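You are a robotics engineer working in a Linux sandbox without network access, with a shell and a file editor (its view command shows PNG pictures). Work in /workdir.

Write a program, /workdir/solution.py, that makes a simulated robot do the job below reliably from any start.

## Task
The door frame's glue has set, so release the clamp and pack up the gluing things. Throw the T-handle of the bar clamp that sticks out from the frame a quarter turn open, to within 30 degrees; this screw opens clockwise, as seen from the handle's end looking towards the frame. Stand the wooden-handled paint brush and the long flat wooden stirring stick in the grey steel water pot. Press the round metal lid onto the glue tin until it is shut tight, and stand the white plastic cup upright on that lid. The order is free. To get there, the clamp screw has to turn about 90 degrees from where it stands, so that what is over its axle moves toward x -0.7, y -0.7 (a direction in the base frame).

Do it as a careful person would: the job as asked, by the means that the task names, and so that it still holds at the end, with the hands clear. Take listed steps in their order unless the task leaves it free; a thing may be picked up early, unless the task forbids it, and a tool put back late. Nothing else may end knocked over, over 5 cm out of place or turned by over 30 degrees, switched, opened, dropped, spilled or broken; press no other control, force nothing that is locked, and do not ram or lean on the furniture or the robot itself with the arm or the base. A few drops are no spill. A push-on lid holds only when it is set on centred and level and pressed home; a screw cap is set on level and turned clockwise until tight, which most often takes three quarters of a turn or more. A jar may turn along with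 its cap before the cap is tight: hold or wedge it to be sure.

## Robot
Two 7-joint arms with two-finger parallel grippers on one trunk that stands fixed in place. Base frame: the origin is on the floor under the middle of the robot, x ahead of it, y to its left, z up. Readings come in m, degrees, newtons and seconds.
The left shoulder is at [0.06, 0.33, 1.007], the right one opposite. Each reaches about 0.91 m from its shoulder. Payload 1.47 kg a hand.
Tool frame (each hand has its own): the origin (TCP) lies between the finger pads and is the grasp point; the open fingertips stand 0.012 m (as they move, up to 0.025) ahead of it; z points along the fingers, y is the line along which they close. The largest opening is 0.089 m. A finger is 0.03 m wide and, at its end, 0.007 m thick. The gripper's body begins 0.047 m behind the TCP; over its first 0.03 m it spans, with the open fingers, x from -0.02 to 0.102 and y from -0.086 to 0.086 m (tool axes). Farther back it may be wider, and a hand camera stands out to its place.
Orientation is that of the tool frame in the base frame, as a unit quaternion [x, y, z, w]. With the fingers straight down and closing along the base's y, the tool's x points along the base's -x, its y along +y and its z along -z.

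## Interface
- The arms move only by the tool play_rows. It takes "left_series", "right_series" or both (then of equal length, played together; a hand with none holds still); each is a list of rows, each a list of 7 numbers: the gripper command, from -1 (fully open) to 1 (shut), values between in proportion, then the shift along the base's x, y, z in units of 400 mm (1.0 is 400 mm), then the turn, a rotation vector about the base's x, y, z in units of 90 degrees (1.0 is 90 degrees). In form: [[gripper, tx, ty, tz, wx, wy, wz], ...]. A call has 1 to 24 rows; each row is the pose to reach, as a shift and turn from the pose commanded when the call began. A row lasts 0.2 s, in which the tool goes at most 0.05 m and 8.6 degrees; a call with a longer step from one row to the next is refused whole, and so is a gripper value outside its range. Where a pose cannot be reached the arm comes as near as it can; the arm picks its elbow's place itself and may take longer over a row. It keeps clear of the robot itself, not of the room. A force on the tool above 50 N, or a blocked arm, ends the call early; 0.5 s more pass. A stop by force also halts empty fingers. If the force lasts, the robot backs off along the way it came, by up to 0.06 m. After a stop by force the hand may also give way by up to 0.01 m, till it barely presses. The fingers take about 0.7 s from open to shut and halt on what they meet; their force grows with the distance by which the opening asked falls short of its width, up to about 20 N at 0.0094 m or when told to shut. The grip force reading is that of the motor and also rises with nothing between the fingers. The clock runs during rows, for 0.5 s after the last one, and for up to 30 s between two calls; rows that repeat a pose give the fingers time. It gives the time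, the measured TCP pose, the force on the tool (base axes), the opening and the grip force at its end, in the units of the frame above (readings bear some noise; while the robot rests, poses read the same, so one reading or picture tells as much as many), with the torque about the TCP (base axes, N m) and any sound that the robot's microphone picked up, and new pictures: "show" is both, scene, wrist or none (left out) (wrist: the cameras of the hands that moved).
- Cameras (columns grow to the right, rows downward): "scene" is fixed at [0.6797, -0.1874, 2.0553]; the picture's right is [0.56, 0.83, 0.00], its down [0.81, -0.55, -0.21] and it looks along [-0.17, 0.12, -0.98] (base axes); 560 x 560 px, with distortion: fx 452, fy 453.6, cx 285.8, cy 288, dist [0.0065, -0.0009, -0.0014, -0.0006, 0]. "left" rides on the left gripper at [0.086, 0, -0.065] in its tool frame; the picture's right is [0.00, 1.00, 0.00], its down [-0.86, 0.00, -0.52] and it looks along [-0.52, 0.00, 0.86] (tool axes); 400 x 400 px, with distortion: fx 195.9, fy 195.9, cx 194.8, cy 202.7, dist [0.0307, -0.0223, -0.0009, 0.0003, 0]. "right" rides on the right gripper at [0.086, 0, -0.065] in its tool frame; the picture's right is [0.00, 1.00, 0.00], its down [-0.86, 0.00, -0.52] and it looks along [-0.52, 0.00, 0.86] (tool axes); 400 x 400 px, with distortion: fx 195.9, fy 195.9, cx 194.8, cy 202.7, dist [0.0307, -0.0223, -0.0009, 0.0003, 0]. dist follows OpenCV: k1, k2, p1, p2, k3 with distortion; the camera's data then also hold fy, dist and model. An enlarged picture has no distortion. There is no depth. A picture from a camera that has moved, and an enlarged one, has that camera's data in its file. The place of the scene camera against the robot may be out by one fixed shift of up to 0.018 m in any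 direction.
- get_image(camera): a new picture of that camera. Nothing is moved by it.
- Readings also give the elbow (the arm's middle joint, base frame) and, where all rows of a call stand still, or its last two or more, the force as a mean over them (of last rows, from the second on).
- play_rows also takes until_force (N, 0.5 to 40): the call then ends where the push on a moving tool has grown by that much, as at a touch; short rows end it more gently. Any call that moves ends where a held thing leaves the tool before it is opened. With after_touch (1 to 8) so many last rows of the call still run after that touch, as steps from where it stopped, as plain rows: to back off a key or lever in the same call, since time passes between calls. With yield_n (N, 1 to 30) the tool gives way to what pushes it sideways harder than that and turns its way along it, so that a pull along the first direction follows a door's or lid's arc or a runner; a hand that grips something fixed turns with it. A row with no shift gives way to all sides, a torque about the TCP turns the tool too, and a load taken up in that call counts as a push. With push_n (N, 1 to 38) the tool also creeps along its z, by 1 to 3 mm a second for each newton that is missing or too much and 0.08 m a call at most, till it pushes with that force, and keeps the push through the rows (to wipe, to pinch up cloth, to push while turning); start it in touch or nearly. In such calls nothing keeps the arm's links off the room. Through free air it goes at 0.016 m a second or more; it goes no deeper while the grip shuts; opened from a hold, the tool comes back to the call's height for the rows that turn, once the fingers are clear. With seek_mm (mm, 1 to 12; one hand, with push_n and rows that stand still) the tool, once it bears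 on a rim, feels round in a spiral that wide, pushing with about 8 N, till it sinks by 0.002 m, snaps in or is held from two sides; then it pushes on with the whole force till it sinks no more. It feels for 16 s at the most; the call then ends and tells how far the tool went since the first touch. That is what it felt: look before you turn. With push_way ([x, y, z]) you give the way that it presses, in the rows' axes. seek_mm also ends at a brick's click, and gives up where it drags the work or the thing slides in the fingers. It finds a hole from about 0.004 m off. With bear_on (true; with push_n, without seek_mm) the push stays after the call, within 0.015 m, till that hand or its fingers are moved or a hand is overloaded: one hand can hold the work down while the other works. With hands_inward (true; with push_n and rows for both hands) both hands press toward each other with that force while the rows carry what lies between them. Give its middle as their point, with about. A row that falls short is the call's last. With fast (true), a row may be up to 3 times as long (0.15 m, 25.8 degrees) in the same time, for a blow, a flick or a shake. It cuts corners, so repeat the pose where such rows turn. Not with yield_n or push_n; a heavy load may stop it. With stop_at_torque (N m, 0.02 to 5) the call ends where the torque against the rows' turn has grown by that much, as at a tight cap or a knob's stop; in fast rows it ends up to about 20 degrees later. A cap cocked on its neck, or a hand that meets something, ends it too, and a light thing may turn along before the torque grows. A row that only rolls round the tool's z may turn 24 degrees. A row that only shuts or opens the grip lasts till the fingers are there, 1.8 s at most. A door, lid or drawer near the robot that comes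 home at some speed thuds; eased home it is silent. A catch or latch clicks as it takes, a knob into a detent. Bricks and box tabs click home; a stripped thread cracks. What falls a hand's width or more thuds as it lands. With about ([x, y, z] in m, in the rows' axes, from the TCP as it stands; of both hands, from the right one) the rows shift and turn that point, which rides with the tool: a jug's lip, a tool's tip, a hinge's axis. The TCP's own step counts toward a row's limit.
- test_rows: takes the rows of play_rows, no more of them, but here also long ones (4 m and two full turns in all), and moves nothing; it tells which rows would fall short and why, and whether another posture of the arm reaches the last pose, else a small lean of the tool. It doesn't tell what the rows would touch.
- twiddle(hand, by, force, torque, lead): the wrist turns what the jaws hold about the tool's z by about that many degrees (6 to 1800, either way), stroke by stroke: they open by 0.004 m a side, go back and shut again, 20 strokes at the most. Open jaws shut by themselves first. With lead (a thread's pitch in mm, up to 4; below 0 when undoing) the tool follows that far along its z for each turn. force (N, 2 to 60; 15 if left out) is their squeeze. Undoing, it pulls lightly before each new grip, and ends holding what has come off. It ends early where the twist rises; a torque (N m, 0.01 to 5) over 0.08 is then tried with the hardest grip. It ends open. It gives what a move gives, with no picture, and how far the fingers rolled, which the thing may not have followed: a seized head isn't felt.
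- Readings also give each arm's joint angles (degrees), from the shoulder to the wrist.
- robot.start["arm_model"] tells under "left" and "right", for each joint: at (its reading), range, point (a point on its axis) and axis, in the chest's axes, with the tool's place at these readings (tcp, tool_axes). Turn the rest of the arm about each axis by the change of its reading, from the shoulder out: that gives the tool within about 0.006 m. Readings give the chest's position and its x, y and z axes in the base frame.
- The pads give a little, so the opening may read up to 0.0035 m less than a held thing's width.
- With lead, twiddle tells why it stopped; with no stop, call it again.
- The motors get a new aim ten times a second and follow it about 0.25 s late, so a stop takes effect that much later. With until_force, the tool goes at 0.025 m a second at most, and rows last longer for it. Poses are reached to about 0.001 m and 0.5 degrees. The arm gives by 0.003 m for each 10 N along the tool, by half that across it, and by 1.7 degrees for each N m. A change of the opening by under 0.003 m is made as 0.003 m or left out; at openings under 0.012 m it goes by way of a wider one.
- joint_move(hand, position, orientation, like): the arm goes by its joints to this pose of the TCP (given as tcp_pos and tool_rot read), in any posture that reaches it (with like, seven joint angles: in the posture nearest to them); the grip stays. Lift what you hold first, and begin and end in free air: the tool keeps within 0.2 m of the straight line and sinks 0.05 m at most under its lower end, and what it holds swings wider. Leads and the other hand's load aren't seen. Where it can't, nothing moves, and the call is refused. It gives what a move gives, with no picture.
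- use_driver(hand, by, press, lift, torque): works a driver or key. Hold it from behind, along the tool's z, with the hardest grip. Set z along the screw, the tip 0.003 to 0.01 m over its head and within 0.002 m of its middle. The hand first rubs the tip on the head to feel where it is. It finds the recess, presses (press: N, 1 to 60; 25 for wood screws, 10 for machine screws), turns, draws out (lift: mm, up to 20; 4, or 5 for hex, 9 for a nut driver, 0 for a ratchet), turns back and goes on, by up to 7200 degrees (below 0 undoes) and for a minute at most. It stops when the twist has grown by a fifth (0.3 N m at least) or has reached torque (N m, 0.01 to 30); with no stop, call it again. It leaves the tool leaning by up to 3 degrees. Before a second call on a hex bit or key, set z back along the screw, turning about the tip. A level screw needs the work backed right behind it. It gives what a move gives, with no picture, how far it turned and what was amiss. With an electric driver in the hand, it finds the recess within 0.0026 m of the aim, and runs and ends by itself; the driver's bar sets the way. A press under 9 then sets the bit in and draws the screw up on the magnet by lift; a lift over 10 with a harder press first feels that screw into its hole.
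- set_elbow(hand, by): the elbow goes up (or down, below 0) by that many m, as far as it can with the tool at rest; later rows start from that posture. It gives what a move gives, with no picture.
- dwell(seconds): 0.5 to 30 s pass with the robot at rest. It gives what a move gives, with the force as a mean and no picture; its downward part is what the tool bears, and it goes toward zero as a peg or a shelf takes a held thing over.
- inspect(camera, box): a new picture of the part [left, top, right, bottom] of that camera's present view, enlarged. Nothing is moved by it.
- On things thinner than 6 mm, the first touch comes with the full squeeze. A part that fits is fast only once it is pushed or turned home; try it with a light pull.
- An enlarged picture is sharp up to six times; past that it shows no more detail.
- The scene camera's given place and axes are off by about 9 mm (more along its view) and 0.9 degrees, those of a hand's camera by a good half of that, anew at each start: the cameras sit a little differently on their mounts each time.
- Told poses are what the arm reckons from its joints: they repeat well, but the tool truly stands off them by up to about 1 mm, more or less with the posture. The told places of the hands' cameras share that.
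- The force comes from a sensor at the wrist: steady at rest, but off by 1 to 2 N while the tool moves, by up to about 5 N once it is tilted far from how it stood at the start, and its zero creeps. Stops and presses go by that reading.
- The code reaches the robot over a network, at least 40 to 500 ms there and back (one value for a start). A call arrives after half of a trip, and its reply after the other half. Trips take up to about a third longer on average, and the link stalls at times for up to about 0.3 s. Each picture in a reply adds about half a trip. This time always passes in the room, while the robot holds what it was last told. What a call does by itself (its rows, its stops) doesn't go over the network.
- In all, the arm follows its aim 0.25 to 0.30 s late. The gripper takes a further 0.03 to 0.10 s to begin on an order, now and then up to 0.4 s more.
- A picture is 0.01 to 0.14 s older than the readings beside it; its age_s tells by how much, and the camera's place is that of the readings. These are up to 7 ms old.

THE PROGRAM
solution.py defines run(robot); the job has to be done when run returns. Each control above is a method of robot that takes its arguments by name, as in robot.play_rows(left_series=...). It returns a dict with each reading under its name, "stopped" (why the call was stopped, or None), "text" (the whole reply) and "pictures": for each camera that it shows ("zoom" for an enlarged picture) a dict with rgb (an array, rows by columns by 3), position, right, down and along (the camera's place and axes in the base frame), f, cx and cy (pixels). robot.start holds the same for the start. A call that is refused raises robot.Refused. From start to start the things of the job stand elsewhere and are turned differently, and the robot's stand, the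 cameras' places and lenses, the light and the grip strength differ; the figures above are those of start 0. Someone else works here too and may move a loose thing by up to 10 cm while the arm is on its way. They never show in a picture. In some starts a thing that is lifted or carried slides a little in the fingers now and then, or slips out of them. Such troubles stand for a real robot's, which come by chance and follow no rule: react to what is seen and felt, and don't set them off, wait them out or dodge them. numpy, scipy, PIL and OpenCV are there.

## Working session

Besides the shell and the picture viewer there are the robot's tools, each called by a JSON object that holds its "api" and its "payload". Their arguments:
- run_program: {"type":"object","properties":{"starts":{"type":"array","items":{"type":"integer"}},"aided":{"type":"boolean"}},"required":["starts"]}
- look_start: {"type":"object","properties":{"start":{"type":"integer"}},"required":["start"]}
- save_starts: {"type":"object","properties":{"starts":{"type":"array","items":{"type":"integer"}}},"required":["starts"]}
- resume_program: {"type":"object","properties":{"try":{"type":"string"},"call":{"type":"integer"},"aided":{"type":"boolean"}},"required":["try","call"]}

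Start 0 reads:
time: 0.0
left_tcp_pos: [0.3707, 0.1245, 1.2088]
left_tool_rot: [0.001, 1.0, 0.0, -0.001]
left_ft_force: [0.0, 0.0, 0.0]
left_wrist_torque: [0.0, 0.0, 0.0]
left_gripper_width: 0.0889
left_grip_force: 0.1
left_joint angles: [51.7, -14.6, -14.2, 91.1, -3.6, 103.0, -143.0]
left_elbow: [0.055, 0.357, 1.3031]
right_tcp_pos: [0.3376, -0.1986, 1.1796]
right_tool_rot: [0.001, 1.0, 0.0, 0.0]
right_ft_force: [0.0, 0.0, 0.0]
right_wrist_torque: [0.0, 0.0, 0.0]
right_gripper_width: 0.0889
right_grip_force: 0.0
right_joint angles: [69.6, -33.8, -26.8, 107.5, -14.9, 102.9, -136.4]
right_elbow: [0.039, -0.4549, 1.2761]
chest position: [-0.0001, 0.0002, 1.0072]
chest axes: [[1.0, -0.0002, 0.0], [0.0002, 1.0, 0.0], [0.0, 0.0, 1.0]]
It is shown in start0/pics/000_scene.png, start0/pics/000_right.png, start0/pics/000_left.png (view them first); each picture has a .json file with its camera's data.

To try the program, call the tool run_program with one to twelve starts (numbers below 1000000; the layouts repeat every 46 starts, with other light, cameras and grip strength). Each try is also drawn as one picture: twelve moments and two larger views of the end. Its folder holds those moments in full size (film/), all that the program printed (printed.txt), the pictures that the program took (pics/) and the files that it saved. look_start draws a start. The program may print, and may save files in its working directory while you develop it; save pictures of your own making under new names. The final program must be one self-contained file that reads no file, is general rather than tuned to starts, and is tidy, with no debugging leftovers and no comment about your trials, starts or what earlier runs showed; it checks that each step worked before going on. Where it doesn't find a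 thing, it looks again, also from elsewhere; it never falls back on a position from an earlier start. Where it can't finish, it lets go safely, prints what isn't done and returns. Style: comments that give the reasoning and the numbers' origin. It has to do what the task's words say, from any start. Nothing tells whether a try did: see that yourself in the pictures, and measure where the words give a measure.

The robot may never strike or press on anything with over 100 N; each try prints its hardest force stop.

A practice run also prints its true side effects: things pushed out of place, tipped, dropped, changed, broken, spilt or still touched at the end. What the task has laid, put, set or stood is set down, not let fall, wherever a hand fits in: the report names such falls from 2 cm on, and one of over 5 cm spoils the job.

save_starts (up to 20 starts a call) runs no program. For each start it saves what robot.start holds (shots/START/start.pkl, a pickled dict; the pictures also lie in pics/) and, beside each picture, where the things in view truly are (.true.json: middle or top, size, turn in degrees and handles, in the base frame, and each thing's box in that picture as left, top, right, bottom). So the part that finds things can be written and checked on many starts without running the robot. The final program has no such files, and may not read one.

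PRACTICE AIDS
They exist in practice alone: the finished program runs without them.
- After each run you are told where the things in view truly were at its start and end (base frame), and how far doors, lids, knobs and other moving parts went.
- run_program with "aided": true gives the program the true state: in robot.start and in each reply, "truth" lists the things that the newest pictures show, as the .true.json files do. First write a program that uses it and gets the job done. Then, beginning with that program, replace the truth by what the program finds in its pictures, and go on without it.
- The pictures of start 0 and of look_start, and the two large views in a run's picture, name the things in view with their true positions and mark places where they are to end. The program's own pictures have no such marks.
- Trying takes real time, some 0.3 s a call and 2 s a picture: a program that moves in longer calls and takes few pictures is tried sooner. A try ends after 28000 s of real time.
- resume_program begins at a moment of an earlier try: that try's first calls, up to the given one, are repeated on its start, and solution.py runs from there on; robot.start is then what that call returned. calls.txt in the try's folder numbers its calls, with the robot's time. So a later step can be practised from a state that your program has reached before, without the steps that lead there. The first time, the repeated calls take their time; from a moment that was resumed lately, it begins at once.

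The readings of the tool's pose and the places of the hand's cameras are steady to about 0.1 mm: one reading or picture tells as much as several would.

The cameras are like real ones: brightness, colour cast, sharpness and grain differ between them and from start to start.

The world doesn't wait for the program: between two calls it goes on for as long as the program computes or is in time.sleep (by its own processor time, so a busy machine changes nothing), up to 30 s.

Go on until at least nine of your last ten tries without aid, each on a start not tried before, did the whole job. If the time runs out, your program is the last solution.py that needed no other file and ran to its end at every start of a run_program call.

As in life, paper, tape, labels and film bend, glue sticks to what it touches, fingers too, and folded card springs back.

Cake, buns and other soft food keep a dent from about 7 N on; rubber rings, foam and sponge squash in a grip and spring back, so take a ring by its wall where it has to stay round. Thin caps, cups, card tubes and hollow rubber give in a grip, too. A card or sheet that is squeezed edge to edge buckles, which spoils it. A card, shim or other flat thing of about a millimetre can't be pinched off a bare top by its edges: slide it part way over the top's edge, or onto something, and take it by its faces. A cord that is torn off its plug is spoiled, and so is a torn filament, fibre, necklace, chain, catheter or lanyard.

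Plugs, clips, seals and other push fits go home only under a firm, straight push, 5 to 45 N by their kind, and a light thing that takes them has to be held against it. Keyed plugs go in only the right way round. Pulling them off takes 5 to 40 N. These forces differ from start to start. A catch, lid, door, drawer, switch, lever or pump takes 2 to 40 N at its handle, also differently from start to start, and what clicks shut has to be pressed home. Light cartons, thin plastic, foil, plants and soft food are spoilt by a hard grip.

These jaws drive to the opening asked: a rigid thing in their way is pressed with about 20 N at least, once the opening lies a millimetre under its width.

```bash
cd /workdir; ls -laR . | head -50; cat start0/pics/*.json; nproc; free -g; python3 -c "import cv2, scipy, numpy; print(cv2.__version__, scipy.__version__, numpy.__version__)"
```

```text
.:
total 16
drwxr-xr-x  4 agent agent 4096 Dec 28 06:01 .
drwxr-xr-x 22 root  root  4096 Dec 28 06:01 ..
drwxr-xr-x  2 agent agent 4096 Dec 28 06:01 pics
drwxr-xr-x  3 agent agent 4096 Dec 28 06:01 start0

./pics:
total 8
drwxr-xr-x 2 agent agent 4096 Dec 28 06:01 .
drwxr-xr-x 4 agent agent 4096 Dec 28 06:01 ..

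./start0:
total 12
drwxr-xr-x 3 agent agent 4096 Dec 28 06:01 .
drwxr-xr-x 4 agent agent 4096 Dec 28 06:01 ..
drwxr-xr-x 2 agent agent 4096 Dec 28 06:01 pics

./start0/pics:
total 988
drwxr-xr-x 2 agent agent   4096 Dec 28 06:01 .
drwxr-xr-x 3 agent agent   4096 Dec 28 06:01 ..
-rw-r--r-- 1 agent agent    270 Jan  1  1970 000_left.json
-rw-r--r-- 1 agent agent 269884 Jan  1  1970 000_left.png
-rw-r--r-- 1 agent agent    276 Jan  1  1970 000_right.json
-rw-r--r-- 1 agent agent 224356 Jan  1  1970 000_right.png
-rw-r--r-- 1 agent agent    278 Jan  1  1970 000_scene.json
-rw-r--r-- 1 agent agent 491849 Jan  1  1970 000_scene.png
{"position": [0.2839, 0.126, 1.274], "right": [0.0028, 1.0, 0.0], "down": [0.8581, -0.0024, 0.5135], "along": [0.5135, -0.0015, -0.8581], "f": 195.9, "cx": 194.8, "cy": 202.7, "fy": 195.9, "dist": [0.0307, -0.0223, -0.0009, 0.0003, 0], "model": "radial", "age_s": 0.033}{"position": [0.2514, -0.1997, 1.2428], "right": [0.0029, 1.0, 0.0002], "down": [0.8575, -0.0026, 0.5144], "along": [0.5144, -0.0012, -0.8575], "f": 195.9, "cx": 194.8, "cy": 202.7, "fy": 195.9, "dist": [0.0307, -0.0223, -0.0009, 0.0003, 0], "model": "radial", "age_s": 0.033}{"position": [0.6797, -0.1874, 2.0553], "right": [0.5619, 0.8272, 0.0], "down": [0.8092, -0.5497, -0.2072], "along": [-0.1714, 0.1164, -0.9783], "f": 452.0, "cx": 285.8, "cy": 288.0, "fy": 453.6, "dist": [0.0065, -0.0009, -0.0014, -0.0006, 0], "model": "radial", "age_s": 0.089}2
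               total        used        free      shared  buff/cache   available
Mem:               3           0           3           0           0           3
Swap:              0           0           0
4.12.0 1.16.1 2.3.5
```

View /workdir/start0/pics/000_scene.png

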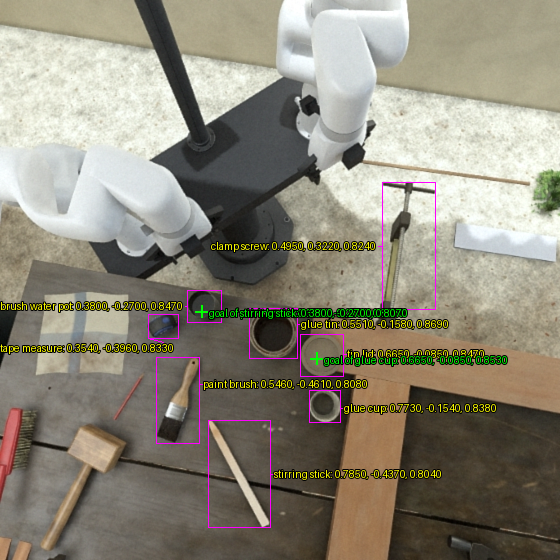

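View /workdir/start0/pics/000_right.png

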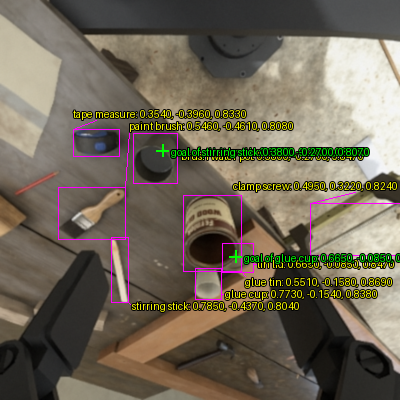

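View /workdir/start0/pics/000_left.png

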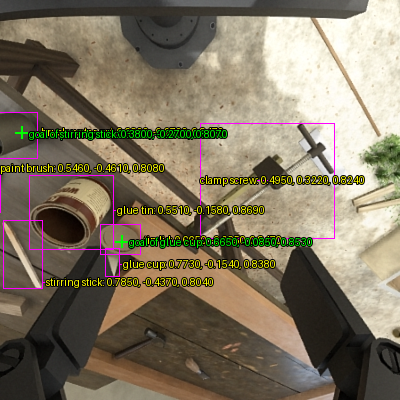

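{"api": "save_starts", "payload": {"starts": [0,1,2,3,4,5,6,7,8,9,10,11,12,13,14,15,16,17,18,19]}}

```text
shots/0: start.pkl, pics/000_scene.true.json, pics/000_right.true.json, pics/000_left.true.json
shots/1: start.pkl, pics/000_scene.true.json, pics/000_right.true.json, pics/000_left.true.json
shots/2: start.pkl, pics/000_scene.true.json, pics/000_right.true.json, pics/000_left.true.json
shots/3: start.pkl, pics/000_scene.true.json, pics/000_right.true.json, pics/000_left.true.json
shots/4: start.pkl, pics/000_scene.true.json, pics/000_right.true.json, pics/000_left.true.json
shots/5: start.pkl, pics/000_scene.true.json, pics/000_right.true.json, pics/000_left.true.json
shots/6: start.pkl, pics/000_scene.true.json, pics/000_right.true.json, pics/000_left.true.json
shots/7: start.pkl, pics/000_scene.true.json, pics/000_right.true.json, pics/000_left.true.json
shots/8: start.pkl, pics/000_scene.true.json, pics/000_right.true.json, pics/000_left.true.json
shots/9: start.pkl, pics/000_scene.true.json, pics/000_right.true.json, pics/000_left.true.json
shots/10: start.pkl, pics/000_scene.true.json, pics/000_right.true.json, pics/000_left.true.json
shots/11: start.pkl, pics/000_scene.true.json, pics/000_right.true.json, pics/000_left.true.json
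shots/12: start.pkl, pics/000_scene.true.json, pics/000_right.true.json, pics/000_left.true.json
shots/13: start.pkl, pics/000_scene.true.json, pics/000_right.true.json, pics/000_left.true.json
shots/14: start.pkl, pics/000_scene.true.json, pics/000_right.true.json, pics/000_left.true.json
shots/15: start.pkl, pics/000_scene.true.json, pics/000_right.true.json, pics/000_left.true.json
shots/16: start.pkl, pics/000_scene.true.json, pics/000_right.true.json, pics/000_left.true.json
shots/17: start.pkl, pics/000_scene.true.json, pics/000_right.true.json, pics/000_left.true.json
shots/18: start.pkl, pics/000_scene.true.json, pics/000_right.true.json, pics/000_left.true.json
shots/19: start.pkl, pics/000_scene.true.json, pics/000_right.true.json, pics/000_left.true.json
```

```bash
cd /workdir; ls -R shots/0; cat shots/0/pics/000_scene.true.json; echo; python3 -c "
import pickle
s=pickle.load(open('shots/0/start.pkl','rb'))
for k,v in s.items():
    if k=='pictures':
        for c,p in v.items():
            print(c,{a:(b if a!='rgb' else b.shape) for a,b in p.items()})
    else: print(k,repr(v))
"
```

```text
shots/0:
pics
start.pkl

shots/0/pics:
000_left.json
000_left.png
000_left.true.json
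000_right.json
000_right.png
000_right.true.json
000_scene.json
000_scene.png
000_scene.true.json
{"time_s": 0.0, "things": [{"name": "clamp screw", "centre": [0.495, 0.322, 0.824], "handles": [[0.452, 0.432, 0.824]], "moves": "turns", "axis": [0.71, -0.71, 0.0], "pivot": [0.444, 0.373, 0.824], "now": -0.0, "shut_open": [-5400.0, 1980.0], "box": [382, 182, 435, 309]}, {"name": "paint brush", "centre": [0.546, -0.461, 0.808], "size": [0.22, 0.051, 0.017], "yaw": -53.0, "tilt": 0, "foot_top_z": [0.8, 0.817], "handles": [[0.507, -0.41, 0.808]], "box": [156, 357, 199, 443]}, {"name": "brush water pot", "centre": [0.38, -0.27, 0.847], "size": [0.072, 0.072, 0.095], "yaw": -37.0, "tilt": 0, "foot_top_z": [0.8, 0.895], "box": [187, 290, 221, 322]}, {"name": "glue tin", "centre": [0.551, -0.158, 0.869], "size": [0.116, 0.116, 0.138], "yaw": 52.0, "tilt": 0, "foot_top_z": [0.8, 0.938], "box": [249, 308, 297, 358]}, {"name": "stirring stick", "centre": [0.785, -0.437, 0.804], "size": [0.302, 0.021, 0.008], "yaw": 176.0, "tilt": 0, "foot_top_z": [0.8, 0.808], "box": [208, 420, 270, 527]}, {"name": "glue cup", "centre": [0.773, -0.154, 0.838], "size": [0.078, 0.076, 0.075], "yaw": 52.0, "tilt": 0, "foot_top_z": [0.8, 0.875], "box": [309, 390, 340, 422]}, {"name": "tin lid", "centre": [0.665, -0.085, 0.847], "size": [0.11, 0.11, 0.007], "yaw": 45.0, "tilt": 0, "foot_top_z": [0.843, 0.85], "box": [300, 334, 343, 376]}, {"name": "tape measure", "centre": [0.354, -0.396, 0.833], "size": [0.072, 0.032, 0.067], "yaw": 85.0, "tilt": 1, "foot_top_z": [0.8, 0.867], "box": [148, 314, 178, 338]}]}
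stopped None
text 'time: 0.0\nleft_tcp_pos: [0.3707, 0.1245, 1.2088]\nleft_tool_rot: [0.001, 1.0, 0.0, -0.001]\nleft_ft_force: [0.0, 0.0, 0.0]\nleft_wrist_torque: [0.0, 0.0, 0.0]\nleft_gripper_width: 0.0889\nleft_grip_force: 0.1\nleft_joint angles: [51.7, -14.6, -14.2, 91.1, -3.6, 103.0, -143.0]\nleft_elbow: [0.055, 0.357, 1.3031]\nright_tcp_pos: [0.3376, -0.1986, 1.1796]\nright_tool_rot: [0.001, 1.0, 0.0, 0.0]\nright_ft_force: [0.0, 0.0, 0.0]\nright_wrist_torque: [0.0, 0.0, 0.0]\nright_gripper_width: 0.0889\nright_grip_force: 0.0\nright_joint angles: [69.6, -33.8, -26.8, 107.5, -14.9, 102.9, -136.4]\nright_elbow: [0.039, -0.4549, 1.2761]\nchest position: [-0.0001, 0.0002, 1.0072]\nchest axes: [[1.0, -0.0002, 0.0], [0.0002, 1.0, 0.0], [0.0, 0.0, 1.0]]'
time 0.0
left_tcp_pos [0.3707, 0.1245, 1.2088]
left_tool_rot [0.001, 1.0, 0.0, -0.001]
left_ft_force [0.0, 0.0, 0.0]
left_wrist_torque [0.0, 0.0, 0.0]
left_gripper_width 0.0889
left_grip_force 0.1
left_joint angles [51.7, -14.6, -14.2, 91.1, -3.6, 103.0, -143.0]
left_elbow [0.055, 0.357, 1.3031]
right_tcp_pos [0.3376, -0.1986, 1.1796]
right_tool_rot [0.001, 1.0, 0.0, 0.0]
right_ft_force [0.0, 0.0, 0.0]
right_wrist_torque [0.0, 0.0, 0.0]
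right_gripper_width 0.0889
right_grip_force 0.0
right_joint angles [69.6, -33.8, -26.8, 107.5, -14.9, 102.9, -136.4]
right_elbow [0.039, -0.4549, 1.2761]
chest position [-0.0001, 0.0002, 1.0072]
chest axes [[1.0, -0.0002, 0.0], [0.0002, 1.0, 0.0], [0.0, 0.0, 1.0]]
scene {'position': array([ 0.6797, -0.1874,  2.0553]), 'right': array([0.5619, 0.8272, 0.    ]), 'down': array([ 0.8092, -0.5497, -0.2072]), 'along': array([-0.1714,  0.1164, -0.9783]), 'f': 452.0, 'cx': 285.8, 'cy': 288.0, 'fy': 453.6, 'dist': array([ 0.0065, -0.0009, -0.0014, -0.0006,  0.    ]), 'model': 'radial', 'age_s': 0.089, 'rgb': (560, 560, 3)}
right {'position': array([ 0.2514, -0.1997,  1.2428]), 'right': array([2.9e-03, 1.0e+00, 2.0e-04]), 'down': array([ 0.8575, -0.0026,  0.5144]), 'along': array([ 0.5144, -0.0012, -0.8575]), 'f': 195.9, 'cx': 194.8, 'cy': 202.7, 'fy': 195.9, 'dist': array([ 0.0307, -0.0223, -0.0009,  0.0003,  0.    ]), 'model': 'radial', 'age_s': 0.033, 'rgb': (400, 400, 3)}
left {'position': array([0.2839, 0.126 , 1.274 ]), 'right': array([0.0028, 1.    , 0.    ]), 'down': array([ 0.8581, -0.0024,  0.5135]), 'along': array([ 0.5135, -0.0015, -0.8581]), 'f': 195.9, 'cx': 194.8, 'cy': 202.7, 'fy': 195.9, 'dist': array([ 0.0307, -0.0223, -0.0009,  0.0003,  0.    ]), 'model': 'radial', 'age_s': 0.033, 'rgb': (400, 400, 3)}
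arm_model {'left': {'at': [51.69, -14.55, -14.24, 91.12, -3.58, 103.03, -143.01], 'range': [[-175.0, 175.0], [-116.0, 118.0], [-175.0, 175.0], [-3.0, 181.0], [-175.0, 175.0], [-95.0, 178.0], [-175.0, 175.0]], 'point': [[0.06, 0.33, 0.0], [0.06, 0.33, 0.0], [0.0144, 0.3878, 0.2836], [0.055, 0.3571, 0.2964], [0.3104, 0.1703, 0.4487], [0.3104, 0.1703, 0.4487], [0.3709, 0.1245, 0.3516]], 'axis': [[0.0, 0.0, -1.0], [0.7847, 0.6199, 0.0], [0.1558, -0.1972, -0.9679], [0.613, 0.7877, -0.0618], [-0.7775, 0.5874, -0.2246], [0.603, 0.7977, -0.0009], [0.0012, 0.0003, 1.0]], 'slides': [False, False, False, False, False, False, False], 'tcp': [0.3708, 0.1244, 0.2018], 'tool_axes': [[-1.0, 0.0016, 0.0012], [0.0016, 1.0, -0.0003], [-0.0012, -0.0003, -1.0]]}, 'right': {'at': [69.65, -33.84, -26.76, 107.52, -14.91, 102.93, -136.41], 'range': [[-175.0, 175.0], [-116.0, 118.0], [-175.0, 175.0], [-3.0, 181.0], [-175.0, 175.0], [-95.0, 178.0], [-175.0, 175.0]], 'point': [[0.06, -0.33, 0.0], [0.06, -0.33, 0.0], [0.0033, -0.483, 0.2434], [0.039, -0.4547, 0.2695], [0.2826, -0.2509, 0.4192], [0.2826, -0.2509, 0.4192], [0.3377, -0.1986, 0.3222]], 'axis': [[0.0, 0.0, 1.0], [-0.9376, 0.3478, 0.0], [-0.1937, -0.5221, 0.8306], [-0.7071, 0.6612, 0.2507], [0.7068, 0.671, 0.2241], [-0.6885, 0.7253, 0.0], [0.0002, 0.0001, -1.0]], 'slides': [False, False, False, False, False, False, False], 'tcp': [0.3378, -0.1985, 0.1724], 'tool_axes': [[-1.0, 0.0014, -0.0002], [0.0014, 1.0, 0.0001], [0.0002, 0.0001, -1.0]]}}
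```

{"api": "save_starts", "payload": {"starts": [20,21,22,23,24,25,26,27,28,29,30,31,32,33,34,35,36,37,38,39]}}

```text
shots/20: start.pkl, pics/000_scene.true.json, pics/000_right.true.json, pics/000_left.true.json
shots/21: start.pkl, pics/000_scene.true.json, pics/000_right.true.json, pics/000_left.true.json
shots/22: start.pkl, pics/000_scene.true.json, pics/000_right.true.json, pics/000_left.true.json
shots/23: start.pkl, pics/000_scene.true.json, pics/000_right.true.json, pics/000_left.true.json
shots/24: start.pkl, pics/000_scene.true.json, pics/000_right.true.json, pics/000_left.true.json
shots/25: start.pkl, pics/000_scene.true.json, pics/000_right.true.json, pics/000_left.true.json
shots/26: start.pkl, pics/000_scene.true.json, pics/000_right.true.json, pics/000_left.true.json
shots/27: start.pkl, pics/000_scene.true.json, pics/000_right.true.json, pics/000_left.true.json
shots/28: start.pkl, pics/000_scene.true.json, pics/000_right.true.json, pics/000_left.true.json
shots/29: start.pkl, pics/000_scene.true.json, pics/000_right.true.json, pics/000_left.true.json
shots/30: start.pkl, pics/000_scene.true.json, pics/000_right.true.json, pics/000_left.true.json
shots/31: start.pkl, pics/000_scene.true.json, pics/000_right.true.json, pics/000_left.true.json
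shots/32: start.pkl, pics/000_scene.true.json, pics/000_right.true.json, pics/000_left.true.json
shots/33: start.pkl, pics/000_scene.true.json, pics/000_right.true.json, pics/000_left.true.json
shots/34: start.pkl, pics/000_scene.true.json, pics/000_right.true.json, pics/000_left.true.json
shots/35: start.pkl, pics/000_scene.true.json, pics/000_right.true.json, pics/000_left.true.json
shots/36: start.pkl, pics/000_scene.true.json, pics/000_right.true.json, pics/000_left.true.json
shots/37: start.pkl, pics/000_scene.true.json, pics/000_right.true.json, pics/000_left.true.json
shots/38: start.pkl, pics/000_scene.true.json, pics/000_right.true.json, pics/000_left.true.json
shots/39: start.pkl, pics/000_scene.true.json, pics/000_right.true.json, pics/000_left.true.json
```

{"api": "save_starts", "payload": {"starts": [40,41,42,43,44,45,46,47,48,49,50,51,52,53,54,55,56,57,58,59]}}

```text
shots/40: start.pkl, pics/000_scene.true.json, pics/000_right.true.json, pics/000_left.true.json
shots/41: start.pkl, pics/000_scene.true.json, pics/000_right.true.json, pics/000_left.true.json
shots/42: start.pkl, pics/000_scene.true.json, pics/000_right.true.json, pics/000_left.true.json
shots/43: start.pkl, pics/000_scene.true.json, pics/000_right.true.json, pics/000_left.true.json
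shots/44: start.pkl, pics/000_scene.true.json, pics/000_right.true.json, pics/000_left.true.json
shots/45: start.pkl, pics/000_scene.true.json, pics/000_right.true.json, pics/000_left.true.json
shots/46: start.pkl, pics/000_scene.true.json, pics/000_right.true.json, pics/000_left.true.json
shots/47: start.pkl, pics/000_scene.true.json, pics/000_right.true.json, pics/000_left.true.json
shots/48: start.pkl, pics/000_scene.true.json, pics/000_right.true.json, pics/000_left.true.json
shots/49: start.pkl, pics/000_scene.true.json, pics/000_right.true.json, pics/000_left.true.json
shots/50: start.pkl, pics/000_scene.true.json, pics/000_right.true.json, pics/000_left.true.json
shots/51: start.pkl, pics/000_scene.true.json, pics/000_right.true.json, pics/000_left.true.json
shots/52: start.pkl, pics/000_scene.true.json, pics/000_right.true.json, pics/000_left.true.json
shots/53: start.pkl, pics/000_scene.true.json, pics/000_right.true.json, pics/000_left.true.json
shots/54: start.pkl, pics/000_scene.true.json, pics/000_right.true.json, pics/000_left.true.json
shots/55: start.pkl, pics/000_scene.true.json, pics/000_right.true.json, pics/000_left.true.json
shots/56: start.pkl, pics/000_scene.true.json, pics/000_right.true.json, pics/000_left.true.json
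shots/57: start.pkl, pics/000_scene.true.json, pics/000_right.true.json, pics/000_left.true.json
shots/58: start.pkl, pics/000_scene.true.json, pics/000_right.true.json, pics/000_left.true.json
shots/59: start.pkl, pics/000_scene.true.json, pics/000_right.true.json, pics/000_left.true.json
```

```bash
cd /workdir; mkdir -p dev viz; cat > dev/common.py <<'E'
import pickle, json, numpy as np, cv2
def load(s):
    st=pickle.load(open(f'/workdir/shots/{s}/start.pkl','rb'))
    tr={}
    for c in ('scene','left','right'):
        for t in json.load(open(f'/workdir/shots/{s}/pics/000_{c}.true.json'))['things']:
            tr.setdefault(t['name'],t)
    return st,tr
def sheet(ims,cols,path,scale=1.0):
    ims=[cv2.resize(i,None,fx=scale,fy=scale,interpolation=cv2.INTER_AREA if scale<1 else cv2.INTER_CUBIC) if scale!=1 else i for i in ims]
    h=max(i.shape[0] for i in ims); w=max(i.shape[1] for i in ims)
    rows=(len(ims)+cols-1)//cols
    S=np.zeros((rows*h,cols*w,3),np.uint8)
    for k,i in enumerate(ims):
        if i.ndim==2: i=np.dstack([i]*3)
        S[k//cols*h:k//cols*h+i.shape[0],k%cols*w:k%cols*w+i.shape[1]]=i
    cv2.imwrite(path,S[:,:,::-1])
E
cd dev; python3 -c "
from common import *
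for b in range(0,48,12):
    ims=[]
    for s in range(b,b+12):
        st,tr=load(s); im=st['scene']['rgb'].copy(); cv2.putText(im,str(s),(5,25),0,0.9,(255,0,0),2); ims.append(im)
    sheet(ims,4,f'../viz/scenes{b}.png',0.85)
names=set()
for s in range(60):
    st,tr=load(s); names|=set(tr)
print(names)
for n in ['clamp screw','paint brush','stirring stick','brush water pot','glue tin','tin lid','glue cup']:
    print(n)
    for s in range(48):
        st,tr=load(s); t=tr.get(n)
        if t is None: print(s,None); continue
        print(s,{k:v for k,v in t.items() if k not in('name','box','moves','shut_open')}) if n in ('clamp screw',) else print(s,t['centre'],t['size'],t['yaw'],t['tilt'],t['foot_top_z'],t.get('handles',''))
" > ../viz/truth.txt; head -c 29000 ../viz/truth.txt
```

```text
Traceback (most recent call last):
  File "<string>", line 6, in <module>
    st,tr=load(s); im=st['scene']['rgb'].copy(); cv2.putText(im,str(s),(5,25),0,0.9,(255,0,0),2); ims.append(im)
                      ~~^^^^^^^^^
KeyError: 'scene'
```

View /workdir/viz/scenes0.png

```text
The path /workdir/viz/scenes0.png does not exist. Please provide a valid path.
```

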